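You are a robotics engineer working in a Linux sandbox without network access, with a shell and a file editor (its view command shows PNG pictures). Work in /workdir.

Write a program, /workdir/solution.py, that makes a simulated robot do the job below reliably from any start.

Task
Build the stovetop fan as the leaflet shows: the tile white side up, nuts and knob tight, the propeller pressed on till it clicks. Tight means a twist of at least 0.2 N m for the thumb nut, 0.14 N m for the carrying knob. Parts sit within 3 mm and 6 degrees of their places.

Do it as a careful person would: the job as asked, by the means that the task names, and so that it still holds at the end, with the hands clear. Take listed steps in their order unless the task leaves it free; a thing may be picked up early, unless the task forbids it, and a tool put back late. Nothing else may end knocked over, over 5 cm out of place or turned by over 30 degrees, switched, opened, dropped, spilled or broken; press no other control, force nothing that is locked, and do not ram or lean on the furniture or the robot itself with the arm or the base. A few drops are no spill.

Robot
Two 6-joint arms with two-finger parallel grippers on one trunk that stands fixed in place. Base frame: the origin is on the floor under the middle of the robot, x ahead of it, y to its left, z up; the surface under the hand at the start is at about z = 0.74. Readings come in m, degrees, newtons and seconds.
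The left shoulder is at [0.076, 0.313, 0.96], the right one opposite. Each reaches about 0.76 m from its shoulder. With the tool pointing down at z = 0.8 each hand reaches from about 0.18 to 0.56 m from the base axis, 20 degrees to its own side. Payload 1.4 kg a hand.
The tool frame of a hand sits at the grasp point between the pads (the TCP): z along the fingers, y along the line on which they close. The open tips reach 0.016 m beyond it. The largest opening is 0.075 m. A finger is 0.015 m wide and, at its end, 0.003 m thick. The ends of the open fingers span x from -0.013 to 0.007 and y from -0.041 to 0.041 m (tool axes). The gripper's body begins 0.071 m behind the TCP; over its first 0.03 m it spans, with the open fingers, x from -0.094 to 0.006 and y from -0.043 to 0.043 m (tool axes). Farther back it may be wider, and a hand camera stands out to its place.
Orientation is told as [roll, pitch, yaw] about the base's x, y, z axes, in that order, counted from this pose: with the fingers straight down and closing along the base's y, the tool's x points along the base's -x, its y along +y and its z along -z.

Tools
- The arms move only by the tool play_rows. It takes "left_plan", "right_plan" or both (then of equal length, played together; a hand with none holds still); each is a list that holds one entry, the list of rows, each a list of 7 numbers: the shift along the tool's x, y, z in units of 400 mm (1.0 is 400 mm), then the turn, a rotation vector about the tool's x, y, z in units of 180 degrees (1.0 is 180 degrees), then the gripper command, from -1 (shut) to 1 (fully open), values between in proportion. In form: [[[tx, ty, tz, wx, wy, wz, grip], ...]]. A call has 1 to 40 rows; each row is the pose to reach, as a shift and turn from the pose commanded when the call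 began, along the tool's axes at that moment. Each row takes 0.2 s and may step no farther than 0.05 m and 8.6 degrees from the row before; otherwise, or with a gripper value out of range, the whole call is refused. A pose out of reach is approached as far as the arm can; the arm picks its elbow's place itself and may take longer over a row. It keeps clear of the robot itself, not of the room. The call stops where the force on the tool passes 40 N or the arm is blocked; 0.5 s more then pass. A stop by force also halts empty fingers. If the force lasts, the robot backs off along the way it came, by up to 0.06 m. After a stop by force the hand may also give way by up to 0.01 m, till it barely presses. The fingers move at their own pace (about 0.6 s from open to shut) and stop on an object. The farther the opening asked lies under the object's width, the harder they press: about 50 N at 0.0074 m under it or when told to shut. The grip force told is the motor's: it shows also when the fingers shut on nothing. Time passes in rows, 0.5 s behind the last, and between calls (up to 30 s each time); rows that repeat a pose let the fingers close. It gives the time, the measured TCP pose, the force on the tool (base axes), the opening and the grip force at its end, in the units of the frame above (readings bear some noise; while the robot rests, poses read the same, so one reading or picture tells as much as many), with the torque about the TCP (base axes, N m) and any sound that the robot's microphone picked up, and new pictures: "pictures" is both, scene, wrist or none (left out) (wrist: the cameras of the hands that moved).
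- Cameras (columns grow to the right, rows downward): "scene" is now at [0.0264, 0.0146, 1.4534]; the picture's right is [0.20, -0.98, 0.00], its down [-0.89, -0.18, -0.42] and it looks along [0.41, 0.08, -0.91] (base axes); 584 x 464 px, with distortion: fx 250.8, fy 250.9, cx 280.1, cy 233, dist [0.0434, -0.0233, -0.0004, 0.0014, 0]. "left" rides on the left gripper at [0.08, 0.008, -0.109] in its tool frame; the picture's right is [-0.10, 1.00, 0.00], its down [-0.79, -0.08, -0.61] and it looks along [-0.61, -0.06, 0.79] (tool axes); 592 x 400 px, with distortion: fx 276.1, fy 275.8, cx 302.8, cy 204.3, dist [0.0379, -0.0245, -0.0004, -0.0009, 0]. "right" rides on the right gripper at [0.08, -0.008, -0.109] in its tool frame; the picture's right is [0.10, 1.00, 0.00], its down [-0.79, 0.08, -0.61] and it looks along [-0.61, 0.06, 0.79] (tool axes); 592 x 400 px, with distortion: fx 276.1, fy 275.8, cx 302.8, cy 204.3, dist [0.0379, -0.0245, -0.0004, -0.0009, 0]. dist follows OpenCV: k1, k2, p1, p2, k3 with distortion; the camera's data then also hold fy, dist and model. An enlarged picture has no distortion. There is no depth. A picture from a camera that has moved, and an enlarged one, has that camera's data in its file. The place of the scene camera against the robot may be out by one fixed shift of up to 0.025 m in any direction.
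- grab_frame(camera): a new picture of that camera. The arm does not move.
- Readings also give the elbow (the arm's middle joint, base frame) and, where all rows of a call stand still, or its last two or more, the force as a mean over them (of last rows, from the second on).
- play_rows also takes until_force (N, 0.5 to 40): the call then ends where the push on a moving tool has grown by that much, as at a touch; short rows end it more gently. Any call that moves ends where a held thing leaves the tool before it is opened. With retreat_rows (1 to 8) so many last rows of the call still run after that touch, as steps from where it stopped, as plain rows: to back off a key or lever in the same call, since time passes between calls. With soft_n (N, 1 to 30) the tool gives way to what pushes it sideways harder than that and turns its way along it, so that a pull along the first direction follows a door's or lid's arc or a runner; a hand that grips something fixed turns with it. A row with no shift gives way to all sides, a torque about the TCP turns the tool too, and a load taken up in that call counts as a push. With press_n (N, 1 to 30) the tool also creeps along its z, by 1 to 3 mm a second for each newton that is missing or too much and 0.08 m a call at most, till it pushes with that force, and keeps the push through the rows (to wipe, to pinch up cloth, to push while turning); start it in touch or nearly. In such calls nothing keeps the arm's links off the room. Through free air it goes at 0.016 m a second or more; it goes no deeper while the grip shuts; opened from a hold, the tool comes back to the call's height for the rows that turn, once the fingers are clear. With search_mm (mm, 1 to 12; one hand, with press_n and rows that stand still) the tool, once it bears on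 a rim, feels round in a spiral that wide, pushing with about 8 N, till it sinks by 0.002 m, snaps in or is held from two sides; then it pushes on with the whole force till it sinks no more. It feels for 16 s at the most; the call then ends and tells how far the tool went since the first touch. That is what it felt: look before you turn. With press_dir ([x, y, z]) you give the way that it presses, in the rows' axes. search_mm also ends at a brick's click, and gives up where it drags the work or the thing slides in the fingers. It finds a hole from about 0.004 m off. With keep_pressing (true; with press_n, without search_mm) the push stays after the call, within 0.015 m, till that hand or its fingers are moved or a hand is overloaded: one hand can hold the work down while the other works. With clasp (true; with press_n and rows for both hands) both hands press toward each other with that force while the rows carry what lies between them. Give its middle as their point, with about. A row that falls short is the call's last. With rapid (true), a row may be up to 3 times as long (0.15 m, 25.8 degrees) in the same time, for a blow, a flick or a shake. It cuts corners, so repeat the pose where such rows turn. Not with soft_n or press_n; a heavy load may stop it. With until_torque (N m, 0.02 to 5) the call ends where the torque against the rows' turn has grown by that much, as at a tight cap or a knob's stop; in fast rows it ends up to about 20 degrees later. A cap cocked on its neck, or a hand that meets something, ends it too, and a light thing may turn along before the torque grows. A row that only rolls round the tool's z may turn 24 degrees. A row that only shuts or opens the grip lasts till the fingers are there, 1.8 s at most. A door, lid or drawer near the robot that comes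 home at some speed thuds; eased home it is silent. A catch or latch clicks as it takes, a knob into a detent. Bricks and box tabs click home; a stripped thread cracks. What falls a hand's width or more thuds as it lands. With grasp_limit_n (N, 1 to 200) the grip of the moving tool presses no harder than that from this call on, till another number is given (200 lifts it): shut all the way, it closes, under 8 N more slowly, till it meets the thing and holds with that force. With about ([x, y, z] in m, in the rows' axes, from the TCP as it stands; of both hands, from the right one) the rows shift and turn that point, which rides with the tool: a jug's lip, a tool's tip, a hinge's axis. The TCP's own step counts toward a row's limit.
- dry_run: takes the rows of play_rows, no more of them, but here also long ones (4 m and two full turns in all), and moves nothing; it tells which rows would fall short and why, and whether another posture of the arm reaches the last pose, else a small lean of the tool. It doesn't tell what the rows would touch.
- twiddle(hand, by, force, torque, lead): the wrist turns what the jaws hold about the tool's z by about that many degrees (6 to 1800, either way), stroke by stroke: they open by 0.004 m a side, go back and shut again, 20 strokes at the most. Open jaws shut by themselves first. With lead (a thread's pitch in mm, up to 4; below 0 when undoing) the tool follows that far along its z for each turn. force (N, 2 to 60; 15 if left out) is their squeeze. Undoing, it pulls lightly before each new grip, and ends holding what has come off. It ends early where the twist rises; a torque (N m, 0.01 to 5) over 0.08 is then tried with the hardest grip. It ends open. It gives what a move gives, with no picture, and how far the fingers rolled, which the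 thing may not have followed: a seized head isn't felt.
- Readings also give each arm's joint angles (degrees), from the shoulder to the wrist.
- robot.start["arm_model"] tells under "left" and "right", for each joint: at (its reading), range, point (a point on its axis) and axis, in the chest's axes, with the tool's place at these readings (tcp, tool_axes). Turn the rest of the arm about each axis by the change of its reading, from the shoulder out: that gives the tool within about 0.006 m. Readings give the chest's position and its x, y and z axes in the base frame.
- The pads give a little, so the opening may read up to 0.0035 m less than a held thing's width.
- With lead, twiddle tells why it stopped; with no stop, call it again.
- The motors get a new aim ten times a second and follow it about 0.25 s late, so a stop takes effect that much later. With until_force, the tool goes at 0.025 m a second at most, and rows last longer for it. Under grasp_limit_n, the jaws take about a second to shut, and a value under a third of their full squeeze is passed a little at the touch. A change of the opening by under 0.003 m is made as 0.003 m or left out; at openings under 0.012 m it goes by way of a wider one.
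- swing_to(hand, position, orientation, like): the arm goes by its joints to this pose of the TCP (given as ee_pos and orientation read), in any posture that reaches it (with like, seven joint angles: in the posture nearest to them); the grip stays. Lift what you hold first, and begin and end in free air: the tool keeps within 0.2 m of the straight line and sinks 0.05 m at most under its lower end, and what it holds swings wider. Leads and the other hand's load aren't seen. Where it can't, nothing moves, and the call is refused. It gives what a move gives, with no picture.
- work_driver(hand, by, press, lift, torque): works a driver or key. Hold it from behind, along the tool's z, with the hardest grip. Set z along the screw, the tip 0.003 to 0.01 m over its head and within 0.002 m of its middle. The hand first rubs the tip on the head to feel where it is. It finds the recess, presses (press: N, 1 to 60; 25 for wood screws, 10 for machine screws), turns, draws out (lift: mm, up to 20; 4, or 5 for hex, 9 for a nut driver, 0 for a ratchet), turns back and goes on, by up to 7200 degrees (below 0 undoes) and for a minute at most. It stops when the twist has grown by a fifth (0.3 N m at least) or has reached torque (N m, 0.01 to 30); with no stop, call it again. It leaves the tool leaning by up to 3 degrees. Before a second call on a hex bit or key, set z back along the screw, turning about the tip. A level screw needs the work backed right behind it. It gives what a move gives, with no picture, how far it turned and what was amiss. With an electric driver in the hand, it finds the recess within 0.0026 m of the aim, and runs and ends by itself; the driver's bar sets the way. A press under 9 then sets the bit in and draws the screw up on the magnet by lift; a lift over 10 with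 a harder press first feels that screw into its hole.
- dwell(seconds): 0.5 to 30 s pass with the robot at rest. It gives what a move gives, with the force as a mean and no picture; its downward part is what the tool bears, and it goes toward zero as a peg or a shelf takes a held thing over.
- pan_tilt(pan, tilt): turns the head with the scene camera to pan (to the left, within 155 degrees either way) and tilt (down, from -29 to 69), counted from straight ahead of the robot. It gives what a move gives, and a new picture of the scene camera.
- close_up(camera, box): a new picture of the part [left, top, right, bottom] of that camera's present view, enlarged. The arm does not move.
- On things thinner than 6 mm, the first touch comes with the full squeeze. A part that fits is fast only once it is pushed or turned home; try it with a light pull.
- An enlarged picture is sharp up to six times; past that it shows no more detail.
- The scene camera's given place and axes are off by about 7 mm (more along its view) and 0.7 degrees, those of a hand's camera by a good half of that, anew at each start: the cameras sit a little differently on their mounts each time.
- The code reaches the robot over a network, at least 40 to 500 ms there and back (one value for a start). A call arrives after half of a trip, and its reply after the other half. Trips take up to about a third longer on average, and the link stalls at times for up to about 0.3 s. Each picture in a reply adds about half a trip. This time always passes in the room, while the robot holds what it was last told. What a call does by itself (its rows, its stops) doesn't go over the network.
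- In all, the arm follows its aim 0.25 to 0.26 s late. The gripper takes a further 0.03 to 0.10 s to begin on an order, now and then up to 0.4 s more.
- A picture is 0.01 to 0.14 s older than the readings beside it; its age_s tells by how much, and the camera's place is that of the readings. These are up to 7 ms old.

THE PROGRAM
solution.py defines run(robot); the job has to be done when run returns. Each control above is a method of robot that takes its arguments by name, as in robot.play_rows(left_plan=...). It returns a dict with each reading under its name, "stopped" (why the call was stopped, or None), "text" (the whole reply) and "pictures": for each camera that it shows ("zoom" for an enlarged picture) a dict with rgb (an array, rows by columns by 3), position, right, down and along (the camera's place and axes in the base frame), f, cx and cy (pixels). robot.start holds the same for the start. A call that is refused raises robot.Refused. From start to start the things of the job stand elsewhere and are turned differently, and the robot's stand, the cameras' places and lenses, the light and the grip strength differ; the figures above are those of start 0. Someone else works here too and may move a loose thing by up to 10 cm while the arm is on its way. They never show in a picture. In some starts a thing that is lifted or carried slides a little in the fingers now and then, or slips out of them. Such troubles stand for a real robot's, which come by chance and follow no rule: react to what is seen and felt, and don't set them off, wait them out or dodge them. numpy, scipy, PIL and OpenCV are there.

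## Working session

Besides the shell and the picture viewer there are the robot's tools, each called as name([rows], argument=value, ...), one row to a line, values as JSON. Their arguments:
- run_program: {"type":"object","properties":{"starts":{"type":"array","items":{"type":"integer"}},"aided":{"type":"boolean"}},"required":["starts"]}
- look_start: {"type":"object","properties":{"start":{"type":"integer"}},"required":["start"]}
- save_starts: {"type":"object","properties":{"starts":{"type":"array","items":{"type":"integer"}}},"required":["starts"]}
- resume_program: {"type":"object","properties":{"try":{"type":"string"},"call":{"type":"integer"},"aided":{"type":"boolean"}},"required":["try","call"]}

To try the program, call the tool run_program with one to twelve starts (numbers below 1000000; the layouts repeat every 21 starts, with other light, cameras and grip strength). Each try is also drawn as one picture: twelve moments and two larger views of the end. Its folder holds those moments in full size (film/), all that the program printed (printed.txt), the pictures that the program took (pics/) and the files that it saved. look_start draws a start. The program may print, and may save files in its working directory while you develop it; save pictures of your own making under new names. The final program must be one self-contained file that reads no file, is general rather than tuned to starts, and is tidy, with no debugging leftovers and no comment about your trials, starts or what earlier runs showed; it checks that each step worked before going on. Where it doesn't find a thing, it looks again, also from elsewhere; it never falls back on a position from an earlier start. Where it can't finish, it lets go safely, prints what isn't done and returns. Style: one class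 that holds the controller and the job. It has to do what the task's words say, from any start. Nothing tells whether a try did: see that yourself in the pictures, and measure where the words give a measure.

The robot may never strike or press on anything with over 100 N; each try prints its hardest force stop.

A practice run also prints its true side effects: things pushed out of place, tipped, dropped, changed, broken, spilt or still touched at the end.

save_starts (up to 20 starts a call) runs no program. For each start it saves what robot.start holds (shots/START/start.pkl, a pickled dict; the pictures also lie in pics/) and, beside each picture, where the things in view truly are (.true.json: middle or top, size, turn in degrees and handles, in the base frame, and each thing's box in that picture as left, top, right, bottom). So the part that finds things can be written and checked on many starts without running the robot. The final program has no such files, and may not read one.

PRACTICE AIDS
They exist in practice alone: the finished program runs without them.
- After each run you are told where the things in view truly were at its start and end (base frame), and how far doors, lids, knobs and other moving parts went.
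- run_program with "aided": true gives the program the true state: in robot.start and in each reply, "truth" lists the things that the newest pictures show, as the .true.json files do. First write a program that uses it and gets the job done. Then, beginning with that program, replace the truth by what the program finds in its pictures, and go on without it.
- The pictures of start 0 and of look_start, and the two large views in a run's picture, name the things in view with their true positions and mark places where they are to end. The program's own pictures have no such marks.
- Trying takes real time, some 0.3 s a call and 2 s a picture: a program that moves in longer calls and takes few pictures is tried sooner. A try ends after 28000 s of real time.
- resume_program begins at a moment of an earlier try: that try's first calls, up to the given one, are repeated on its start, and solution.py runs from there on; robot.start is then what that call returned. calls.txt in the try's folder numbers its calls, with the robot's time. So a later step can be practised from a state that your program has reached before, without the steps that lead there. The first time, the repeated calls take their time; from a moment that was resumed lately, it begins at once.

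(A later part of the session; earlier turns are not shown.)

```bash
cd /workdir && for r in 072_start12 072_start26 071_start2 071_start5 072_start14 072_start17; do echo == $r; awk '/STEP 3 /,/STEP 4 /' runs/$r/log.txt | grep -E "WATCH|MEASURE|setback|PICK|mv . tile" | cut -c1-190 | awk '/PICK/{n++} n<2' | tail -n +5 | head -26; done
```

```text
== 072_start12
[249 416s]     mv l tile d [-0.   1.7  0.3 -2.6 -0.1 -0.2] err [ 0.01 -0.85 -0.14  1.22  0.11  0.13] mm [-0.9  0.1  3.8] F [-2.5  0.   4.4] sag [-0.   0.5  0.2  0.5 -0.1 -0. ]
== 072_start26
[253 478s]     mv l tile d [ 1.2 -1.9  5.2 -7.   3.4  0.5] err [-0.02  0.05  0.1   0.11 -0.16 -0.33] mm [-0.9  0.8 -0.8] F [ 2.3 -1.1 -1.1] sag [-0.1  0.6  0.2  0.1 -0.  -0.1]
[255 478s] WATCH tile [-1.71 -0.66  7.25] tilt [ 0.1 -0. ] yaw -0.4 q 0.85 fan [344.3  16.7 741.6] [-0.9 -0.4]
[256 481s]     mv l tile d [ 0.   0.6  0.  -1.   0.4  0.3] err [-0.02 -0.18 -0.02  0.16 -0.14 -0.05] mm [-0.3  0.   1.2] F [ 0.2  0.3 -0.8] sag [-0.1  0.6  0.2  0.1 -0.1 -0.1]
[258 481s] WATCH tile [ 1.83 -0.35  5.75] tilt [ 0.3 -0.2] yaw -0.0 q 0.85 fan [344.7  16.6 740.8] [-0.2 -0.4]
[259 484s]     mv l tile d [0.  1.9 0.  0.  0.  0. ] err [ 0.03 -0.7   0.    0.   -0.04  0.  ] mm [ 0.8 -1.3  4.6] F [-0.6  1.1 -0.6] sag [-0.1  0.6  0.2  0.1 -0.1 -0.1]
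[261 484s] WATCH tile [-1.95 -0.58 -2.3 ] tilt [ 0.7 -0.1] yaw -0.1 q 0.85 fan [343.9  16.8 741.2] [-1.  -0.3]
[263 484s] WATCH tile [0.62 1.98 2.78] tilt [-2.4 -3.3] yaw -0.1 q 0.85 fan [344.   16.6 741.1] [-0.9 -0.3]
[264 490s]     mv l tile d [ 0.8 -1.3  3.  -2.5  0.1  0.8] err [-0.13 -0.46 -0.17 -0.37  0.53 -0.08] mm [ 4.3 -0.9  4. ] F [ 0.6 -0.5 -0.2] sag [-0.1  0.6  0.2  0.1 -0.1 -0.1]
[266 490s] WATCH tile [-0.33 -0.32  2.07] tilt [-5.5 -3.7] yaw -0.4 q 0.86 fan [343.2  15.4 741.3] [-1.  -0.5]
[268 490s] WATCH tile [-0.37 -0.3   2.04] tilt [-5.6 -3.7] yaw -0.4 q 0.86 fan [343.2  15.3 741.4] [-0.9 -0.5]
[269 495s]     mv l tile d [ 0.4  1.6 -1.9  2.8 -0.4  0.8] err [-0.39 -0.35 -0.04 -0.5   0.45 -0.57] mm [5.3 0.8 2.6] F [0.  0.5 0.4] sag [-0.1  0.6  0.2  0.1 -0.1 -0.1]
[271 495s] WATCH tile [-1.36 -0.12  1.67] tilt [-4.1 -4. ] yaw 0.3 q 0.85 fan [342.6  15.1 741.4] [-0.9 -0.6]
[273 495s] WATCH tile [-1.39 -0.08  1.67] tilt [-4.1 -4. ] yaw 0.3 q 0.87 fan [342.5  15.2 741.4] [-1.  -0.5]
[274 499s]     mv l tile d [ 0.6 -0.   0.7  0.3 -0.7  0.4] err [-0.51 -0.26 -0.27 -0.49  0.72 -0.37] mm [7.2 0.9 3.1] F [2.6 0.2 0. ] sag [-0.1  0.6  0.2  0.1 -0.1 -0.1]
[276 499s] WATCH tile [-1.67 -0.31  1.87] tilt [-4.1 -3.9] yaw -0.2 q 0.85 fan [341.6  15.5 741.5] [-0.9 -0.6]
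[285 514s] MEASURE tile [-1.61 -0.4   0.34  0.08 -1.14  0.09]
[285 514s] setback: the tile does not sit in its place
[312 558s] MEASURE tile [-0.5  -0.52 -0.07  1.3  -0.16  0.15]
[318 572s] MEASURE tile [-0.46 -0.58 -0.04  1.3  -0.2   0.06]
== 071_start2
[276 482s]     mv l tile d [ 1.2 -1.7  5.7 -7.2  2.3 -0.3] err [-0.33  0.51 -0.21  0.25 -0.07 -0.01] mm [ 0.8  2.2 -2.5] F [ 1.5 -1.7 -1.9] sag [ 0.1  0.7 -0.1  0.2 -0.4  0. ]
[278 482s] WATCH tile [-3.19  2.94  5.41] tilt [0.5 0.1] yaw 0.4 q 0.87 fan [345.9  17.8 742.1] [-0.4 -0.5]
[279 484s]     mv l tile d [ 0.   0.   0.  -1.1 -0.8  0. ] err [-0.02  0.04 -0.02 -0.09  0.62  0.02] mm [ 1.6  1.1 -0.3] F [ 2.3 -2.  -1.6] sag [ 0.   0.7 -0.1  0.1 -0.2  0. ]
[281 484s] WATCH tile [1.91 2.38 4.72] tilt [-0.6  0.2] yaw 0.5 q 0.87 fan [345.8  17.6 741.7] [-0.4 -0.6]
[282 487s]     mv l tile d [ 0.   0.   0.   0.  -0.6  0. ] err [-0.06  0.07 -0.11  0.03  0.09 -0.05] mm [ 0.7  0.3 -0.1] F [ 2.4 -1.4 -0.9] sag [ 0.   0.7 -0.1  0.1 -0.1  0. ]
[284 487s] WATCH tile [1.79 0.64 4.68] tilt [-0.6  0.8] yaw 0.4 q 0.87 fan [346.4  18.  741.7] [-0.4 -0.5]
[285 490s]     mv l tile d [0.  1.7 0.  0.  0.  0. ] err [-0.01 -0.55 -0.02  0.03  0.06  0.04] mm [ 1.  -0.7  3.8] F [ 0.1  0.2 -0.2] sag [ 0.   0.7 -0.1  0.1 -0.1  0. ]
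[287 490s] WATCH tile [-1.5   0.29 -2.53] tilt [0.4 0.7] yaw 0.3 q 0.87 fan [346.1  18.6 741.5] [-0.6 -0.6]
[289 490s] WATCH tile [1.06 2.85 2.58] tilt [-2.8 -2.5] yaw 0.3 q 0.87 fan [346.2  18.6 741.4] [-0.6 -0.5]
[290 493s]     mv l tile d [ 1.3 -1.3  3.1 -2.2  0.8  0.9] err [-0.34 -0.68  0.31 -0.73  0.3  -0.39] mm [4.5 0.5 3. ] F [ 1.6 -0.5  0.1] sag [ 0.   0.7 -0.1  0.1 -0.1  0. ]
[292 493s] WATCH tile [-1.4   1.04  2.  ] tilt [-4.  -3.6] yaw -0.0 q 0.86 fan [345.4  17.3 741.4] [-0.5 -0.6]
[294 493s] WATCH tile [-1.44  1.05  2.01] tilt [-4.1 -3.6] yaw -0.0 q 0.85 fan [345.3  17.4 741.5] [-0.6 -0.6]
[295 497s]     mv l tile d [ 0.6  0.4  0.2  0.3 -0.4  0.6] err [-0.56 -0.35 -0.24 -0.3   0.38 -0.55] mm [6.2 1.5 3. ] F [ 2.4 -1.5  1. ] sag [ 0.   0.7 -0.1  0.1 -0.1  0. ]
[297 497s] WATCH tile [-1.44  0.86  2.1 ] tilt [-4.  -3.7] yaw -0.0 q 0.84 fan [345.1  17.2 741.4] [-0.6 -0.6]
[299 497s] WATCH tile [-1.49  0.8   2.13] tilt [-4.  -3.7] yaw -0.1 q 0.84 fan [345.2  17.1 741.4] [-0.5 -0.6]
[300 500s]     mv l tile d [ 0.8 -0.1  1.1 -0.1 -0.5  0.8] err [-0.55 -0.74  0.23 -1.1   0.56 -0.65] mm [7.7 0.7 3.5] F [ 2.2  0.5 -0.5] sag [ 0.   0.7 -0.1  0.1 -0.1  0. ]
[302 500s] WATCH tile [-1.57 -0.56  2.58] tilt [-4.7 -3.8] yaw -0.2 q 0.84 fan [344.6  16.9 741.1] [-0.6 -0.7]
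[304 500s] WATCH tile [-1.56 -0.49  2.55] tilt [-4.8 -3.8] yaw -0.2 q 0.84 fan [344.5  16.9 741.3] [-0.6 -0.7]
[305 504s]     mv l tile d [ 0.9  0.3  0.5  0.8 -0.6  0.9] err [-0.73 -0.41 -0.39 -0.95  0.9  -0.67] mm [10.8  0.7  3.6] F [ 3.7 -2.6  2.7] sag [ 0.   0.7 -0.1  0.1 -0.1  0. ]
[307 504s] WATCH tile [-1.65 -0.53  2.66] tilt [-4.7 -4.1] yaw -0.1 q 0.85 fan [344.7  16.6 741.4] [-0.4 -0.7]
[315 514s] MEASURE tile [-1.99 -0.29  0.44  0.08 -1.4  -0.24]
[315 514s] setback: the tile does not sit in its place
[341 548s] MEASURE tile [-0.67 -0.63 -0.04  1.2  -0.03 -0.14]
[347 560s] MEASURE tile [-0.72 -0.68 -0.03  1.21 -0.11 -0.29]
== 071_start5
[350 480s]     mv l tile d [ 0.5 -2.6  6.6 -8.   2.7 -0.2] err [ 0.19  0.8  -0.47  0.2   0.03  0.32] mm [-0.8 -1.3 -3.5] F [ 1.6 -0.8 -0.8] sag [ 0.3  0.4  0.7 -0.2  0.2  0. ]
[352 480s] WATCH tile [-0.78 -0.1   4.18] tilt [0.5 0.1] yaw 90.2 q 0.87 fan [347.3  20.3 741.5] [-0.9 -0.4]
[353 482s]     mv l tile d [ 0.   0.   0.  -0.5  0.  -0.3] err [-0.04 -0.01  0.02  0.34 -0.04  0.33] mm [-1.1  1.  -0.1] F [ 0.5 -0.3 -1.7] sag [ 0.3  0.4  0.7 -0.1  0.2  0.2]
[355 482s] WATCH tile [-0.08 -0.09  4.56] tilt [0.6 0. ] yaw 90.4 q 0.87 fan [347.8  20.5 741. ] [-0.8 -0.5]
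[356 484s]     mv l tile d [ 0.   0.   0.  -0.4  0.  -0.4] err [ 0.07 -0.06  0.01  0.21 -0.    0.26] mm [-1.1  0.1  0.3] F [ 1.2 -1.1 -2.1] sag [ 0.3  0.4  0.7 -0.   0.2  0.3]
[358 484s] WATCH tile [0.88 0.   4.18] tilt [0.1 0.1] yaw 90.2 q 0.87 fan [347.3  20.6 741.5] [-1.  -0.4]
[359 486s]     mv l tile d [0.  1.6 0.  0.  0.  0. ] err [ 0.07 -0.53 -0.02  0.01 -0.02  0.04] mm [ 0.4 -1.2  3.6] F [-2.7  2.3 -0.1] sag [ 0.3  0.4  0.7 -0.   0.2  0.3]
[361 486s] WATCH tile [-1.84 -0.31 -2.92] tilt [0.8 0.3] yaw 90.3 q 0.87 fan [346.9  20.3 741.3] [-1.1 -0.3]
[363 486s] WATCH tile [0.9  2.32 1.96] tilt [-2.5 -2.9] yaw 90.4 q 0.87 fan [346.8  20.4 741.4] [-1.1 -0.3]
[364 489s]     mv l tile d [ 1.  -1.4  3.1 -2.3  0.4  0.6] err [-0.06  0.08 -0.9   0.09  0.68 -0.2 ] mm [ 5.1 -1.7  3.3] F [ 1.8 -1.   0.7] sag [ 0.3  0.4  0.7 -0.   0.2  0.3]
[366 489s] WATCH tile [ 0.73 -0.34  1.71] tilt [-5.3 -4. ] yaw 89.9 q 0.87 fan [346.1  19.4 741.5] [-1.2 -0.5]
[368 489s] WATCH tile [ 0.78 -0.34  1.7 ] tilt [-5.4 -4.1] yaw 89.9 q 0.87 fan [346.1  19.4 741.5] [-1.1 -0.5]
[369 492s]     mv l tile d [ 0.2  1.2 -1.3  2.3 -0.8  0.6] err [-0.17 -0.37 -0.11 -0.81  0.84 -0.6 ] mm [ 6.2 -0.7  3. ] F [ 0.5  1.8 -2.1] sag [ 0.3  0.4  0.7 -0.   0.2  0.3]
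[371 492s] WATCH tile [ 0.73 -0.36  1.89] tilt [-4.4 -4.1] yaw 89.9 q 0.87 fan [345.3  19.5 741.4] [-1.2 -0.6]
[373 492s] WATCH tile [ 0.74 -0.37  1.78] tilt [-4.5 -4.1] yaw 89.8 q 0.88 fan [345.3  19.5 741.5] [-1.2 -0.5]
[374 494s]     mv l tile d [ 0.5 -0.1  0.8  0.6 -0.8  1. ] err [-0.45 -0.16 -0.31 -0.8   0.78 -0.65] mm [8.  0.1 2.4] F [ 2.1  0.6 -1.2] sag [ 0.3  0.4  0.7 -0.   0.2  0.3]
[376 494s] WATCH tile [-1.07 -0.23  1.29] tilt [-4.3 -4.1] yaw 90.2 q 0.88 fan [345.   19.  741.4] [-1.1 -0.6]
[378 494s] WATCH tile [-1.13 -0.22  1.33] tilt [-4.2 -4.1] yaw 90.2 q 0.88 fan [344.9  19.  741.4] [-1.1 -0.6]
[379 497s]     mv l tile d [ 0.8 -0.4  1.2  0.3 -0.9  0.9] err [-0.53 -0.02 -0.67 -0.61  0.99 -0.68] mm [9.5 0.1 3. ] F [ 2.5 -0.1  0.3] sag [ 0.3  0.4  0.7 -0.   0.2  0.3]
[381 497s] WATCH tile [-1.05 -0.28  1.42] tilt [-4.5 -4.2] yaw 90.0 q 0.88 fan [343.3  18.5 741.6] [-1.1 -0.6]
[389 507s] MEASURE tile [-0.33  1.55  0.27 -0.98 -0.18 -0.29]
[389 507s] setback: the tile does not sit in its place
[432 551s] MEASURE tile [-0.49 -0.29 -0.14  1.24 -0.3  -0.43]
[438 561s] MEASURE tile [-0.6  -0.35 -0.11  1.22 -0.27 -0.42]
== 072_start14
[230 357s]     mv l tile d [ 0.5 -1.9  5.9 -6.2  3.2  0.7] err [-0.21  0.77 -1.01  0.76 -0.53 -0.14] mm [ 0.5 -0.5 -0.9] F [ 2.5 -1.7 -0.8] sag [-0.1  0.6  0.2  0.  -0.2  0. ]
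[232 357s] WATCH tile [0.36 1.8  6.6 ] tilt [0.8 0.6] yaw 90.2 q 0.88 fan [341.6  18.6 741.6] [ 0.2 -0.4]
[233 359s]     mv l tile d [ 0.   0.   0.  -0.5 -0.4  0. ] err [-0.05  0.08 -0.13  0.05  0.36 -0.01] mm [ 1.2  0.8 -0. ] F [ 0.3  0.3 -1.5] sag [-0.1  0.6  0.2  0.  -0.1  0. ]
[235 359s] WATCH tile [2.94 1.7  6.26] tilt [0.2 0.6] yaw 90.3 q 0.88 fan [341.6  18.6 741.5] [ 0.1 -0.5]
[236 361s]     mv l tile d [ 0.   0.   0.   0.  -0.4  0. ] err [-0.06 -0.    0.02 -0.01  0.13  0.02] mm [ 0.5  0.6 -0.1] F [ 0.5 -0.2 -1.6] sag [-0.2  0.6  0.2  0.  -0.   0. ]
[238 361s] WATCH tile [2.97 0.94 6.26] tilt [0.2 0.8] yaw 90.3 q 0.88 fan [341.6  18.9 741.6] [ 0.1 -0.5]
[239 364s]     mv l tile d [0. 2. 0. 0. 0. 0.] err [ 0.08 -0.62 -0.04  0.09  0.1   0.02] mm [ 0.7 -1.   4.2] F [-0.8  1.1 -0.4] sag [-0.2  0.6  0.2  0.  -0.   0. ]
[241 364s] WATCH tile [-0.67  0.54 -2.24] tilt [1.6 0.8] yaw 90.3 q 0.87 fan [341.1  18.9 741.7] [ 0.  -0.5]
[243 364s] WATCH tile [1.9  3.09 2.86] tilt [-1.7 -2.4] yaw 90.3 q 0.88 fan [341.1  19.  741.7] [ 0.  -0.5]
[244 368s]     mv l tile d [ 1.3 -2.6  5.3 -4.1  0.8  1. ] err [-0.1  -0.38 -0.2  -0.39  0.61 -0.28] mm [ 4.4 -0.6  2.8] F [ 2.7 -1.4  0.3] sag [-0.2  0.6  0.2  0.  -0.   0. ]
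[246 368s] WATCH tile [-0.61 -0.55  2.37] tilt [-4.  -3.9] yaw 90.1 q 0.85 fan [340.9  18.2 741.3] [ 0.  -0.6]
[248 368s] WATCH tile [-0.68 -0.5   2.44] tilt [-3.9 -4. ] yaw 90.2 q 0.85 fan [340.8  18.2 741.3] [ 0.  -0.6]
[249 370s]     mv l tile d [ 0.3  0.1  0.7 -0.1 -0.8  0.3] err [-0.23 -0.18 -0.64 -0.01  0.81 -0.27] mm [5.8 0.2 3.3] F [ 2.1 -0.4  1.2] sag [-0.2  0.6  0.2  0.  -0.   0. ]
[251 370s] WATCH tile [-0.68 -0.5   2.49] tilt [-3.9 -4. ] yaw 90.2 q 0.83 fan [340.6  18.2 741.3] [ 0.  -0.6]
[260 381s] MEASURE tile [-0.57  1.01 -0.06 -1.33 -0.04  0.04]
== 072_start17
[236 396s]     mv r tile d [-0.6 -1.5  5.2 -7.  -1.5 -0.2] err [ 0.2   0.23  0.29  0.17 -0.14 -0.24] mm [-3.  -0.9 -2.8] F [-1.  -0.1 -0.7] sag [ 0.2  0.4  0.6 -0.1 -0.1  0.3]
[238 396s] WATCH tile [-3.68 -3.35  5.05] tilt [-0.1  0.6] yaw -179.4 q 0.88 fan [349.1  17.9 741.4] [ 0.  -0.5]
[239 398s]     mv r tile d [-0.5  0.   0.  -1.1  0.   0. ] err [-0.04  0.05 -0.1   0.53  0.   -0.05] mm [-0.8 -1.6  0.1] F [ 0.3 -0.2 -1.1] sag [ 0.2  0.4  0.5  0.1 -0.1  0.2]
[241 398s] WATCH tile [0.54 0.04 5.38] tilt [0.2 0. ] yaw 180.0 q 0.88 fan [348.6  18.2 741.5] [ 0.2 -0.4]
[242 401s]     mv r tile d [ 0.   0.   0.  -0.4 -0.2  0. ] err [-0.09  0.   -0.01  0.1  -0.31 -0.09] mm [-0.4 -0.1 -0.1] F [-0.1 -0.9 -0.7] sag [ 0.1  0.4  0.5  0.1 -0.2  0.2]
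[244 401s] WATCH tile [-1.91  1.36  5.09] tilt [ 0.7 -0.2] yaw -179.9 q 0.88 fan [349.   17.9 741.3] [ 0.2 -0.5]
[245 403s]     mv r tile d [ 0.   0.   0.   0.   0.4 -0.4] err [-0.01 -0.01  0.01 -0.04 -0.11 -0.07] mm [-0.1  0.3 -0. ] F [-0.7 -1.3 -1.7] sag [ 0.1  0.4  0.5  0.1 -0.2  0.2]
[247 403s] WATCH tile [-1.    1.98  5.41] tilt [ 0.4 -0.3] yaw -179.5 q 0.88 fan [348.9  18.1 741.4] [ 0.2 -0.4]
[248 406s]     mv r tile d [0.  1.7 0.  0.  0.  0. ] err [-0.08 -0.51 -0.03  0.05  0.04  0.05] mm [1.2 0.4 3.7] F [-0.1 -0.2  0.8] sag [ 0.1  0.4  0.5  0.1 -0.2  0.2]
[250 406s] WATCH tile [-0.05 -1.29 -2.81] tilt [0.2 0.9] yaw -179.4 q 0.88 fan [349.2  17.8 741.4] [ 0.1 -0.5]
[252 406s] WATCH tile [-2.63  1.36  2.28] tilt [ 3.4 -2.3] yaw -179.4 q 0.88 fan [349.2  17.8 741.5] [ 0.1 -0.5]
[253 409s]     mv r tile d [-0.6 -1.8  3.9 -2.9  0.3 -0.1] err [ 0.19  0.12 -0.91  0.25 -0.21 -0.16] mm [1.1 4.5 2.7] F [-0.7 -0.7 -0.7] sag [ 0.1  0.4  0.5  0.1 -0.2  0.2]
[255 409s] WATCH tile [ 0.49 -0.32  1.95] tilt [ 3.5 -3.8] yaw -179.5 q 0.88 fan [349.9  17.3 741.2] [ 0.2 -0.5]
[257 409s] WATCH tile [ 0.55 -0.31  2.02] tilt [ 3.5 -3.8] yaw -179.5 q 0.88 fan [349.9  17.3 741.2] [ 0.2 -0.5]
[258 412s]     mv r tile d [-0.4 -0.2  1.1 -0.2  0.2 -0. ] err [ 0.35  0.03 -0.86  0.04 -0.23 -0.05] mm [0.6 6.  3.1] F [-0.3  1.5 -0.6] sag [ 0.1  0.4  0.5  0.1 -0.2  0.2]
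[260 412s] WATCH tile [ 0.57 -0.27  2.14] tilt [ 3.5 -3.9] yaw -179.5 q 0.88 fan [350.   17.4 741.1] [ 0.2 -0.5]
[269 424s] MEASURE tile [-1.1   0.42 -0.25 -1.37 -0.5  -0.21]
```

```bash
cd /workdir && awk '/STEP 3 /,/STEP 4 /' runs/072_start12/log.txt | grep -E "WATCH|MEASURE|setback|PICK|REVIEW|EXAM|mv . tile" | cut -c1-190 | head -50; for d in runs/07[12]_start*; do echo -n "$d "; awk '/STEP 3 /,/STEP 4 /' $d/log.txt | grep -E "WATCH|MEASURE|TRUE" | grep -B1 -m1 MEASURE | cut -c1-75 | sed 's/.*tile//' | tr '\n' ' '; grep "TRUE the tile" $d/log.txt | grep -o "tile [-0-9,]* y[-0-9]* t[0-9.]*" || echo; done
```

```text
[231 382s] PICK tile ('left', 270, 30) [445.37 334.65]
[244 408s]     mv l tile d [-0.4 -8.8 -1.5 10.3 -0.2 -0.3] err [ 0.14 -0.05  0.24  0.33  0.09 -0.15] mm [-2.8 -1.  -1.2] F [-1.3 -0.4 -1. ] sag [-0.1  0.4  0.3  0.2 -0.   0.1]
[246 412s]     mv l tile d [  5.3  -2.1   9.5 -10.9  13.   25.1] err [ 0.04 -0.01 -0.04  0.52 -0.12 -0.23] mm [-1.7 -0.5 -0.4] F [ 0.   0.6 -1.6] sag [-0.1  0.4  0.2  0.5 -0.1 -0. ]
[248 414s]     mv l tile d [-0.   4.7  1.2 -6.3  0.2  0.2] err [ 0.04  0.39 -0.    0.15  0.12  0.16] mm [-1.9 -0.1 -2.4] F [-0.1  0.5 -2. ] sag [-0.   0.5  0.2  0.5 -0.1 -0. ]
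[249 416s]     mv l tile d [-0.   1.7  0.3 -2.6 -0.1 -0.2] err [ 0.01 -0.85 -0.14  1.22  0.11  0.13] mm [-0.9  0.1  3.8] F [-2.5  0.   4.4] sag [-0.   0.5  0.2  0.5 -0.1 -0. ]
[253 420s] PICK tile ('left', 270, 10) [419.2  320.28]
[263 434s]     mv l tile d [-0.  -7.  -2.5  9.5 -0.  -0. ] err [ 0.1   0.32  0.19 -0.16  0.02  0.06] mm [-1.4 -0.7 -2.5] F [ 0.5  0.7 -1. ] sag [-0.   0.3  0.4 -0.1 -0.   0.1]
[265 439s]     mv l tile d [ 47.1   3.6 -19.1  15.1  -0.7  -0.7] err [ 0.04 -0.02  0.36 -0.01 -0.01 -0.09] mm [-1.6  1.2 -1.3] F [ 0.7 -0.5 -0.8] sag [-0.   0.3  0.6 -0.1 -0.   0.1]
[267 439s] WATCH tile [-5.36  1.07 23.66] tilt [0.2 0.2] yaw 90.8 q 0.86 fan [348.2  17.  741.3] [-0.4 -0.3]
[268 443s]     mv l tile d [ 1.4 -0.9  4.1 -6.7  3.4 -0.1] err [-0.01  0.35 -0.13  0.06 -0.3  -0.14] mm [-0.6 -0.4 -1.8] F [-1.3  0.7 -2.6] sag [-0.   0.4  0.5 -0.1 -0.2  0.1]
[270 443s] WATCH tile [-0.26 -0.47  6.1 ] tilt [0.3 0.4] yaw 90.1 q 0.85 fan [348.4  16.9 741.4] [-0.4 -0.2]
[271 445s]     mv l tile d [ 0.   0.3  0.  -0.6  0.2  0. ] err [-0.04  0.05  0.01  0.41 -0.09  0.02] mm [-1.4  1.4 -0.5] F [ 0.1  0.4 -1.7] sag [-0.1  0.4  0.5  0.  -0.2  0.1]
[273 445s] WATCH tile [-0.25 -0.35  3.39] tilt [-0.7  0.4] yaw 90.1 q 0.86 fan [348.4  16.9 741.4] [-0.4 -0.2]
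[274 447s]     mv l tile d [ 0.   0.   0.  -0.3  0.  -0.6] err [-0.04  0.07 -0.07  0.21 -0.08 -0.04] mm [-0.4  0.5 -0.2] F [ 0.7 -1.5 -0.3] sag [-0.1  0.5  0.5  0.1 -0.2  0.1]
[276 447s] WATCH tile [0.79 0.02 3.24] tilt [-1.1  0.4] yaw 89.5 q 0.86 fan [348.5  17.1 741.2] [-0.4 -0.3]
[277 449s]     mv l tile d [0.  1.5 0.  0.  0.  0. ] err [-0.03 -0.54 -0.08  0.06  0.03  0.03] mm [ 1.2 -0.8  3.9] F [-1.1 -0.5 -0.2] sag [-0.1  0.5  0.5  0.1 -0.2  0.1]
[279 449s] WATCH tile [-1.74 -0.41 -2.6 ] tilt [-0.3  0.5] yaw 89.2 q 0.87 fan [348.6  17.5 741.1] [-0.5 -0.2]
[281 449s] WATCH tile [0.92 2.26 2.34] tilt [-3.6 -2.7] yaw 89.2 q 0.87 fan [348.5  17.4 741.2] [-0.5 -0.2]
[282 452s]     mv l tile d [ 1.1 -0.3  1.4 -0.7  0.9  1.9] err [-0.05 -0.28 -0.42 -0.27  0.68 -0.52] mm [ 4.9 -1.2  3.7] F [-0.6  0.4  0.3] sag [-0.1  0.5  0.5  0.1 -0.2  0.1]
[284 452s] WATCH tile [ 0.33 -0.57  2.87] tilt [-4.  -4.2] yaw 89.9 q 0.85 fan [348.3  16.7 741. ] [-0.4 -0.4]
[286 452s] WATCH tile [ 0.34 -0.62  2.87] tilt [-4.1 -4.1] yaw 89.8 q 0.85 fan [348.3  16.8 741. ] [-0.5 -0.4]
[287 455s]     mv l tile d [ 0.2  0.1  0.8  0.  -0.8  0.7] err [-0.08 -0.08 -0.82  0.01  0.73 -0.63] mm [ 5.8 -1.5  4. ] F [-0.5  0.6 -0.5] sag [-0.1  0.5  0.5  0.1 -0.2  0.1]
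[289 455s] WATCH tile [ 0.33 -0.59  2.87] tilt [-4.1 -4.1] yaw 89.9 q 0.86 fan [347.5  16.2 740.9] [-0.5 -0.4]
[298 467s] MEASURE tile [-0.43 -0.34  1.43 -4.42 -0.01 -0.  ]
[298 467s] setback: the tile does not sit in its place
[321 477s] REVIEW tile
[327 509s] MEASURE tile [ 1.43 -0.72  1.21  1.22 -3.66  0.11]
[327 509s] EXAMINE tile
[333 537s] PICK tile ('left', 180, 10) [457.86 228.1 ]
[337 548s] setback: the tile is not where it was
[365 558s] EXAMINE tile
[374 624s] PICK block ('left', 270, 10) [538.58 318.26]
[394 662s] PICK tile ('left', 0, 10) [556.11 256.42]
[397 668s] setback: the tile is not where it was
[420 678s] REVIEW tile
[426 704s] MEASURE tile [ 1.38 -0.8   1.24  1.2  -3.74 -0.03]
[426 704s] EXAMINE tile
[432 732s] PICK tile ('left', 270, 0) [453.4  230.32]
[436 745s] setback: the tile is not where it was
[459 756s] REVIEW tile
[465 782s] MEASURE tile [ 1.49 -0.71  1.21  1.22 -3.7   0.1 ]
[465 782s] EXAMINE tile
[470 806s] PICK tile ('left', 0, 0) [421.16  56.19]
[473 815s] setback: the tile is not where it was
[496 826s] REVIEW tile
[502 853s] MEASURE tile [ 1.36 -0.81  1.25  1.27 -3.78 -0.08]
[502 853s] EXAMINE tile
[510 893s] setback: no hand can reach the tile
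[533 905s] EXAMINE tile
[533 905s] setback: no hand can reach the tile
runs/071_start0  [-0.68 -0.49  3.  ] tilt [-4.7 -3.9] yaw -0.1 q 0.86   [-0.33 -0.54 -0.32  0.03 -1.31 -0.06] tile -1,-1,79 y-90 t0
runs/071_start1  [-0.54 -0.13  2.36] tilt [-4.  -3.8] yaw 0.1 q 0.81 f  [-0.21 -0.38 -0.36  0.04 -1.36 -0.13] tile -0,-1,79 y-91 t0
runs/071_start10  [-0.65  0.17  1.81] tilt [-4.   3.8] yaw 89.7 q 0.88   [ 0.4   0.73 -0.18 -1.24 -0.25  0.44] tile 0,1,79 y0 t0
runs/071_start11  [-1.52  0.6   1.83] tilt [-4.4  4. ] yaw -0.1 q 0.85   [-0.76  0.5   0.27 -0.13 -0.98 -0.02] tile -0,1,79 y-90 t0
runs/071_start2  [-1.65 -0.53  2.66] tilt [-4.7 -4.1] yaw -0.1 q 0.85   [-1.99 -0.29  0.44  0.08 -1.4  -0.24] tile -0,-0,79 y-180 t0
runs/071_start3  [ 0.92 -0.61  1.53] tilt [ 3.6 -4. ] yaw -89.9 q 0.88  [ 0.3   1.24 -0.31 -0.15  1.32 -0.25] tile 1,-1,79 y-90 t0
runs/071_start4  [-0.37  0.35  2.09] tilt [-4.6  3.7] yaw 0.1 q 0.87 f  [-0.24  0.35 -0.38  0.23 -1.31  0.14] tile -1,1,79 y90 t0
runs/071_start5  [-1.05 -0.28  1.42] tilt [-4.5 -4.2] yaw 90.0 q 0.88   [-0.33  1.55  0.27 -0.98 -0.18 -0.29] tile -1,-1,79 y90 t0
runs/071_start6  [-1.04 -0.6   3.31] tilt [-4.9 -4.3] yaw 89.9 q 0.80   [-0.51  1.07  0.18 -0.59  0.12 -0.07] tile -0,-1,79 y-90 t0
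runs/071_start7  [-1.15 -0.41  2.34] tilt [-3.8 -3.7] yaw 90.4 q 0.87   [-0.47  0.99  0.03 -1.31 -0.11 -0.09] tile 0,-0,79 y-180 t0
runs/071_start8  [-0.97 -0.54  3.32] tilt [-4.6 -4. ] yaw 90.1 q 0.79   [-0.63  1.15 -0.26 -0.16  1.3  -0.34] tile -1,-0,79 y-90 t0
runs/071_start9  [-0.74 -0.42  2.76] tilt [-4.5 -3.9] yaw 90.4 q 0.84   [-0.55  0.66 -0.1  -1.41 -0.06  0.01] tile -0,-0,79 y90 t0
runs/072_start12  [ 0.33 -0.59  2.87] tilt [-4.1 -4.1] yaw 89.9 q 0.86   [-0.43 -0.34  1.43 -4.42 -0.01 -0.  ] tile 1,-0,80 y-180 t4
runs/072_start13  [-0.44 -0.35  1.91] tilt [-4.1 -3.5] yaw 90.3 q 0.88   [-0.58  0.41 -0.39 -1.32 -0.09  0.01] tile -1,-1,79 y90 t0
runs/072_start14  [-0.68 -0.5   2.49] tilt [-3.9 -4. ] yaw 90.2 q 0.83   [-0.57  1.01 -0.06 -1.33 -0.04  0.04] tile -1,-0,79 y90 t0
runs/072_start15 
runs/072_start16  [-0.24 -0.47  3.  ] tilt [-4.4 -3.4] yaw -0.1 q 0.83   [-0.93 -0.45  0.2   0.   -0.95  0.54] tile 0,-0,79 y-90 t0
runs/072_start17  [ 0.57 -0.27  2.14] tilt [ 3.5 -3.9] yaw -179.5 q 0.8  [-1.1   0.42 -0.25 -1.37 -0.5  -0.21] tile 0,-1,79 y-180 t0
runs/072_start18  [-0.8   0.41  3.24] tilt [-5.4  4.8] yaw 0.2 q 0.84 f  [-0.96  0.52  0.    0.12 -1.38  0.08] tile -1,1,79 y-180 t0
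runs/072_start19  [ 0.19 -0.09  3.23] tilt [ 3.9 -4.2] yaw 90.0 q 0.78   [ 0.28 -0.25  0.13 -0.06 -0.51 -0.03] tile 0,1,79 y-90 t0
runs/072_start20 
runs/072_start22  [-0.67 -0.53  2.42] tilt [-4.4 -3.8] yaw -0.2 q 0.86   [-0.64 -0.38 -0.31  0.09 -1.31  0.08] tile 0,-0,79 y-90 t0
runs/072_start26  [-1.67 -0.31  1.87] tilt [-4.1 -3.9] yaw -0.2 q 0.85   [-1.61 -0.4   0.34  0.08 -1.14  0.09] tile -1,-1,79 y90 t0
runs/072_start31  [-0.86 -0.48  2.81] tilt [-4.7 -4.1] yaw 90.3 q 0.88   [-0.56  0.58 -0.24 -1.32 -0.03  0.18] tile -1,-1,79 y0 t0
```

```bash
cd /workdir && cat tmp/sinks.py; python3 tmp/sinks.py 072 nut | cut -c1-260; for d in runs/072_start*; do awk '/STEP 2 /,/STEP 3 /' $d/log.txt | grep -E "WATCH|MEASURE" | grep -B1 -m1 MEASURE | cut -c1-85 | sed 's/.*thermometer//' | tr '\n' ' '; echo; done
```

```text
import re,sys,glob,numpy as np
name=sys.argv[2]
for d in sorted(glob.glob(f'runs/{sys.argv[1]}_start*'),key=lambda d:int(d.split('start')[1])):
    L=open(d+'/log.txt').read().split('\n');pend=False;step=None;row=[]
    for l in L+['[0 0s] STEP 99']:
        m=re.match(r'\[(\d+) (\d+)s\] STEP (\d+)',l)
        p=re.search(r"PICK \w+ \('(\w)\w+', (\d+), (-?\d+)",l)
        if m or p or 'setback' in l:
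            if row: print(d.split('_')[1][5:],'st',step,way,' '.join(row))
            row=[]
            if m: step=m[3]
            if p: way=f'{p[1]}{p[2]}/{p[3]}'
        if re.search(r'mv . '+name+r' d \[ ?-?0\.0* +[\d.]+ +-?0\.0* +-?0\.0* +-?0\.0* +-?0\.0* *\]',l) and float(re.findall(r'-?[\d.]+',l.split(' d ')[1])[1])>1: pend=True
        if 'WATCH '+name in l and pend:
            v=[float(x) for x in re.findall(r'-?[\d.]+',l.split('WATCH '+name)[1])[:3]];pend=False
            row.append(f'({v[0]:.1f},{v[1]:.1f},{v[2]:.1f})')
13 st 7 r10/30 (-0.1,-0.1,-1.2) (0.8,0.2,-0.2) (-1.2,-1.1,-5.0)
13 st 8 r330/30 (1.2,-0.9,-5.8)
14 st 7 r20/30 (-0.4,0.1,-0.7) (0.6,0.5,0.0) (0.3,-0.1,-0.1) (-0.5,-0.1,-6.1)
14 st 8 r0/30 (0.5,-0.2,-0.6) (0.0,0.3,0.3) (-0.3,0.2,0.4) (-0.3,-0.1,-0.6) (0.6,0.4,0.4) (0.4,0.0,0.5) (1.2,-0.5,-0.8) (-0.1,0.5,0.5) (-0.6,0.1,0.3) (0.8,0.0,-1.2) (0.1,-0.0,-0.0) (0.4,0.1,0.5)
14 st 8 r40/30 (0.4,-0.3,-0.7) (0.2,0.0,-0.4) (-0.1,-0.1,0.1) (-0.5,0.1,-6.7)
16 st 7 r20/30 (0.2,-0.2,-0.6) (-0.1,-0.4,-2.3) (-0.5,-0.5,-0.5) (-0.1,-0.1,-0.1) (-0.6,-0.8,-6.1)
16 st 8 r0/30 (1.5,-1.1,-5.8)
17 st 7 r30/30 (-1.1,-0.3,-4.5)
17 st 8 r0/30 (0.4,-0.6,-1.1) (0.2,-0.7,-0.6) (0.7,-0.8,-1.2) (-0.1,-0.2,0.1) (0.3,-0.3,-1.1) (0.2,-1.3,-0.8) (1.4,-0.8,-6.3)
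19 st 7 r30/30 (0.2,-0.1,-0.9) (-0.5,-0.2,-5.9)
19 st 8 r320/40 (0.9,-1.6,-5.9)
22 st 7 r0/30 (-1.2,-0.8,-6.0)
22 st 8 r0/30 (0.7,-0.6,-0.7) (0.3,-0.1,-0.6) (0.8,-0.5,-0.0) (-0.1,-0.1,0.3) (-0.2,0.1,0.3) (0.1,-0.5,-6.0)
26 st 7 r30/30 (0.3,-0.1,-0.2) (-0.4,-0.9,-5.8)
26 st 8 r0/40 (-0.1,-0.2,-0.4) (-0.1,0.5,0.1) (0.4,-1.1,-5.9)
31 st 7 r20/30 (0.2,-0.5,-0.3) (0.2,0.1,0.4) (0.2,-0.3,-0.9) (-1.0,-1.4,-5.6)
31 st 8 r10/30 (0.6,-0.5,-1.0) (-0.3,0.4,-0.1) (0.3,-0.3,-0.8) (1.9,-0.9,-5.9)
 [ 0.52 -2.26  5.44] tilt [-0.2 -7.8] yaw 75.1 q 0.73 fan  [ 0.05 -0.62  0.61  0.45 -0.29 -1.  ] 
 [ 0.54 -3.13  6.12] tilt [-0.  -7.7] yaw 15.8 q 0.70 fan  [-0.41 -0.25  0.8   0.55 -0.06  1.03] 
 [-0.04 -1.02  5.24] tilt [ 0.2 -7.4] yaw 91.7 q 0.72 fan  [ 0.37  0.07  0.64  0.32 -0.39  0.18] 

 [ 0.4  -2.55  6.94] tilt [-0.1 -7.6] yaw 44.9 q 0.72 fan  [ 0.32  0.64  0.66  0.28 -0.39  1.88] 
 [ 2.55 -0.54  7.3 ] tilt [-0.3 -7.2] yaw 74.5 q 0.74 fan  [ 0.27  0.35  0.61  0.15 -0.58  1.35] 
 [ 0.35 -2.16  5.33] tilt [ 0.1 -7.6] yaw 136.3 q 0.71 fa  [ 0.16 -0.11  0.64 -0.13 -0.71 -0.44] 
 [ 1.58 -2.18  7.34] tilt [-0.3 -8. ] yaw 89.5 q 0.69 fan  [ 0.65 -0.29  0.58  0.45 -0.67 -0.83] 

 [ 0.63 -3.28  4.95] tilt [ 0.  -7.3] yaw 74.6 q 0.63 fan  [ 0.62  0.05  0.7   0.08 -0.61  1.58] 
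 [ 0.83 -2.15  4.35] tilt [ 0.2 -7.7] yaw 90.1 q 0.67 fan  [-0.68  0.11  0.6   0.26 -0.36 -1.63] 
 [ 0.34 -2.13  5.65] tilt [-0.1 -7.7] yaw 74.8 q 0.71 fan  [ 0.23  0.51  0.68  0.34 -0.18  1.82] 
```

```bash
cd /workdir && for p in spacer knob block; do echo $p; (python3 tmp/sinks.py 072 $p; python3 tmp/sinks.py 071 $p) | awk '{printf "%s/%s %s %s%s | ", $1,$3,$4,$5,($6?"+":"")} END {print ""}'; done; grep -h -A40 "EXAMINE" runs/072_start*/log.txt | grep -E "EXAMINE|fit " | cut -c1-70 | awk '/EXAMINE/{printf "\n%s ",$4;n=0;next} n++<7{printf "%s %s ",$4,$5}' | head -50
```

```text
spacer
13/4 l330/20 (0.9,-0.2,-4.0) | 13/5 l345/20 (-0.4,-0.0,-9.2) | 14/4 l0/0 (-0.9,-0.3,-7.7) | 14/5 l345/0 (-0.6,0.1,-7.5) | 16/4 l285/0 (-0.3,0.4,-6.1) | 16/5 l0/10 (-0.2,-0.0,-8.1) | 17/4 l30/0 (-0.8,-0.2,-6.8) | 17/5 l330/20 (-0.6,-0.0,-7.3) | 18/4 l90/0 (-0.9,-0.2,-6.7) | 18/5 l15/10 (-0.8,0.3,-7.7) | 19/4 l270/0 (-0.9,0.0,-4.6) | 19/5 l0/0 (-1.5,-0.1,-8.8) | 22/4 l345/0 (-0.8,-0.1,-7.5) | 22/5 l330/20 (-0.5,-0.2,-9.3) | 26/4 l330/0 (-0.8,0.1,-6.2) | 26/5 l15/0 (-0.2,-0.2,-8.5) | 31/4 l345/20 (0.4,-0.1,-4.6) | 31/5 l15/10 (-0.8,-0.3,-8.1) | 0/4 l285/0 (-0.8,0.2,-9.4) | 0/5 l0/0 (-1.0,-0.2,-7.8) | 1/4 l345/0 (-0.3,0.0,-6.7) | 1/5 l330/20 (-0.3,-0.3,-9.5) | 2/4 l345/0 (-0.3,0.8,-2.0)+ | 2/5 l0/10 (-0.6,-0.1,-6.7) | 3/4 l15/0 (-0.8,0.3,-6.6) | 3/5 l0/10 (-0.5,-0.1,-7.4) | 4/4 l0/0 (-0.7,0.1,-5.8) | 4/5 l315/0 (-0.4,-0.2,-8.1) | 5/4 l330/0 (-0.8,0.1,-7.3) | 5/5 l330/20 (-0.3,-0.2,-7.3) | 6/4 l15/0 (-1.0,0.3,-5.3) | 6/5 l270/0 (-0.6,-0.1,-7.1) | 7/4 l345/0 (-1.1,0.2,-8.1) | 7/5 l30/0 (-0.8,-0.3,-6.0) | 8/4 l345/0 (-1.0,0.1,-5.1) | 8/5 l0/20 (-0.8,-0.0,-8.4) | 9/4 r300/0 (-0.0,-0.6,-6.2) | 9/5 l330/0 (-0.3,-0.1,-8.4) | 10/4 l330/20 (-0.1,-0.2,-7.9) | 11/4 l345/0 (-0.6,0.1,-5.8) | 11/5 l345/20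 (-0.4,-0.1,-8.6) | 
knob
13/9 r345/10 (-0.0,0.8,-3.6) | 14/9 l0/10 (0.5,-0.1,-3.1) | 16/9 l30/10 (0.6,-0.3,-3.0) | 17/9 l315/10 (0.6,-0.0,-2.9) | 19/9 l330/10 (0.8,-0.1,-3.3) | 22/9 r105/10 (-0.3,0.5,-3.0) | 26/9 l75/10 (0.7,-0.1,-3.2) | 31/9 l0/10 (0.5,-0.1,-2.8) | 0/9 l15/10 (0.6,-0.0,-3.0) | 2/9 l30/10 (0.5,0.1,-2.9) | 3/9 l345/10 (0.7,0.0,-3.1) | 4/9 l345/10 (0.4,0.1,-2.8) | 6/9 l345/10 (0.7,-0.0,-3.2) | 8/9 l0/10 (0.7,-0.1,-3.1) | 9/9 l345/10 (0.8,-0.1,-3.3) | 11/9 l0/10 (0.7,-0.2,-3.2) | 
block
13/6 l270/0 (-1.0,-0.4,-7.3) | 14/6 l0/20 (-0.4,0.0,-7.5) | 16/6 l90/0 (0.4,0.3,1.7)+ | 17/6 l90/0 (-0.9,-0.8,-5.7) | 19/6 l0/10 (-0.9,-0.5,-5.7) | 22/6 l0/20 (-0.9,-0.7,-9.1) | 26/6 l0/20 (-0.7,-0.3,-5.5) | 31/6 l0/20 (-0.6,-0.1,-6.5) | 0/6 l0/20 (-0.3,-0.8,-6.5) | 1/6 l0/20 (-0.6,-0.3,-6.0) | 2/6 l0/20 (-0.7,-0.6,-4.8) | 3/6 l0/10 (-0.4,-1.3,-5.4) | 4/6 l0/20 (-0.3,-0.8,-7.2) | 5/6 l0/20 (-0.5,-0.6,-6.9) | 6/6 l0/10 (0.4,-0.0,-0.5)+ | 7/6 l0/20 (-0.5,-1.6,-6.3) | 8/6 l0/20 (-0.9,-0.0,-8.1) | 9/6 l90/0 (-0.9,-0.6,-5.4) | 11/6 l0/20 (-1.0,-0.8,-7.0) | 

tile tile q=0.50 tile- q=0.53 tile-- q=0.51 tile q=0.50 tile- q=0.80 tile-- q=0.44 tile- q=0.08 
tile tile q=0.65 tile- q=0.36 tile-- q=0.66 tile q=0.63 tile- q=0.80 tile-- q=0.66 tile q=0.56 
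tile tile q=0.49 tile- q=0.52 tile-- q=0.50 tile q=0.73 tile- q=0.31 tile-- q=0.77 tile q=0.11 
tile tile q=0.52 tile- q=0.53 tile-- q=0.52 tile q=0.82 tile- q=0.80 tile-- q=0.78 tile- q=0.13 
tile tile q=0.50 tile- q=0.51 tile-- q=0.51 tile q=0.82 tile- q=0.79 tile-- q=0.76 tile q=0.00 
tile fan q=0.60 propeller q=0.85 block q=0.51 block q=0.75 motor q=0.75 knob q=0.83 spacer q=0.88 
tile 
foot foot q=0.75 foot q=0.75 foot q=0.71 foot q=0.70 foot q=0.70 foot q=0.72 propeller q=0.87 
foot foot q=0.77 foot q=0.78 foot q=0.76 foot q=0.77 foot q=0.76 propeller q=0.86 block q=0.49 
foot foot q=0.77 foot q=0.77 foot q=0.78 foot q=0.79 foot q=0.76 foot q=0.77 foot q=0.67 
spacer spacer q=0.87 spacer- q=0.40 spacer q=0.86 spacer q=0.86 spacer q=0.84 spacer q=0.84 spacer q=0.81 
spacer spacer q=0.87 spacer- q=0.74 spacer q=0.87 spacer- q=0.46 spacer q=0.87 spacer q=0.87 spacer q=0.85 
nut nut q=0.79 nut- q=0.64 nut-- q=0.56 nut q=0.78 nut q=0.77 nut q=0.81 nut q=0.82 
nut nut q=0.81 nut- q=0.67 nut-- q=0.59 nut q=0.79 nut q=0.76 nut q=0.79 nut q=0.79 
nut nut q=0.81 nut- q=0.66 nut-- q=0.57 nut q=0.80 nut q=0.77 nut q=0.81 nut q=0.81 
motor motor q=0.80 motor- q=0.62 motor-- q=0.77 motor q=0.74 motor- q=0.59 motor-- q=0.50 motor q=0.84 
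foot foot q=0.72 foot q=0.71 foot q=0.69 foot q=0.68 foot q=0.68 foot q=0.68 foot q=0.69 
thermometer thermometer q=0.06 thermometer- q=0.11 thermometer-- q=0.06 thermometer q=0.05 thermometer- q=0.04 thermometer-- q=0.07 thermometer q=0.04 
thermometer thermometer q=0.60 thermometer- q=0.38 thermometer-- q=0.59 thermometer q=0.80 thermometer q=0.80 thermometer q=0.84 thermometer q=0.84 
spacer spacer q=0.87 spacer- q=0.75 spacer q=0.83 spacer- q=0.36 spacer q=0.85 spacer q=0.85 spacer q=0.84 
spacer spacer q=0.87 spacer- q=0.76 spacer q=0.84 spacer- q=0.36 spacer q=0.85 spacer q=0.85 spacer q=0.83 
spacer spacer q=0.87 spacer- q=0.77 spacer q=0.85 spacer- q=0.36 spacer q=0.86 spacer q=0.85 spacer q=0.84 
spacer spacer q=0.84 spacer- q=0.70 spacer q=0.87 spacer q=0.86 spacer q=0.86 spacer q=0.86 spacer q=0.86 
spacer spacer q=0.87 spacer- q=0.69 spacer q=0.85 spacer q=0.85 spacer q=0.83 spacer q=0.83 spacer q=0.83 
spacer spacer q=0.86 spacer- q=0.50 spacer q=0.85 spacer q=0.84 spacer q=0.83 spacer q=0.83 spacer q=0.83 
block block q=0.79 block- q=0.23 block-- q=0.47 block q=0.80 block q=0.80 block q=0.64 block q=0.74 
block block q=0.81 block- q=0.27 block-- q=0.39 block q=0.80 block q=0.80 block q=0.64 block q=0.76 
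block block q=0.81 block- q=0.29 block-- q=0.35 block q=0.80 block q=0.80 block q=0.65 block q=0.75 
block block q=0.80 block- q=0.33 block-- q=0.32 block q=0.80 block q=0.80 block q=0.64 block q=0.75 
block block q=0.80 block- q=0.32 block-- q=0.45 block q=0.81 block q=0.81 block q=0.64 block q=0.76 
block block q=0.81 block- q=0.36 block-- q=0.39 block q=0.81 block q=0.81 block q=0.64 block q=0.75 
block block q=0.80 block- q=0.31 block-- q=0.40 block q=0.80 block q=0.80 block q=0.63 block q=0.84 
foot foot q=0.26 propeller q=0.89 block q=0.87 motor q=0.71 tile q=0.91 thermometer q=0.70 knob q=0.81 
foot foot q=0.25 propeller q=0.89 block q=0.87 motor q=0.74 tile q=0.91 thermometer q=0.70 knob q=0.81 
foot foot q=0.24 propeller q=0.89 block q=0.87 motor q=0.72 tile q=0.91 thermometer q=0.71 knob q=0.81 
foot foot q=0.16 propeller q=0.89 block q=0.87 motor q=0.73 tile q=0.91 thermometer q=0.71 knob q=0.81 
foot foot q=0.17 propeller q=0.89 block q=0.87 motor q=0.73 tile q=0.91 thermometer q=0.71 knob q=0.81 
foot foot q=0.29 propeller q=0.89 block q=0.87 motor q=0.71 tile q=0.91 thermometer q=0.71 knob q=0.81 
foot foot q=0.23 
spacer spacer q=0.88 spacer- q=0.77 spacer q=0.88 spacer- q=0.75 spacer q=0.87 spacer q=0.87 spacer q=0.86 
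spacer spacer q=0.85 spacer- q=0.66 spacer q=0.86 spacer q=0.86 spacer q=0.85 spacer q=0.85 spacer q=0.85 
block block q=0.79 block- q=0.40 block-- q=0.37 block q=0.73 block q=0.73 block q=0.80 block q=0.87 
knob knob q=0.34 knob- q=0.73 knob-- q=0.26 knob- q=0.82 knob- q=0.83 knob- q=0.70 knob- q=0.76 
thermometer thermometer q=0.64 thermometer- q=0.40 thermometer-- q=0.69 thermometer q=0.75 thermometer- q=0.54 thermometer-- q=0.77 thermometer q=0.58 
propeller propeller q=0.82 propeller q=0.84 propeller q=0.83 propeller q=0.82 propeller q=0.84 propeller q=0.83 fan q=0.75 
```

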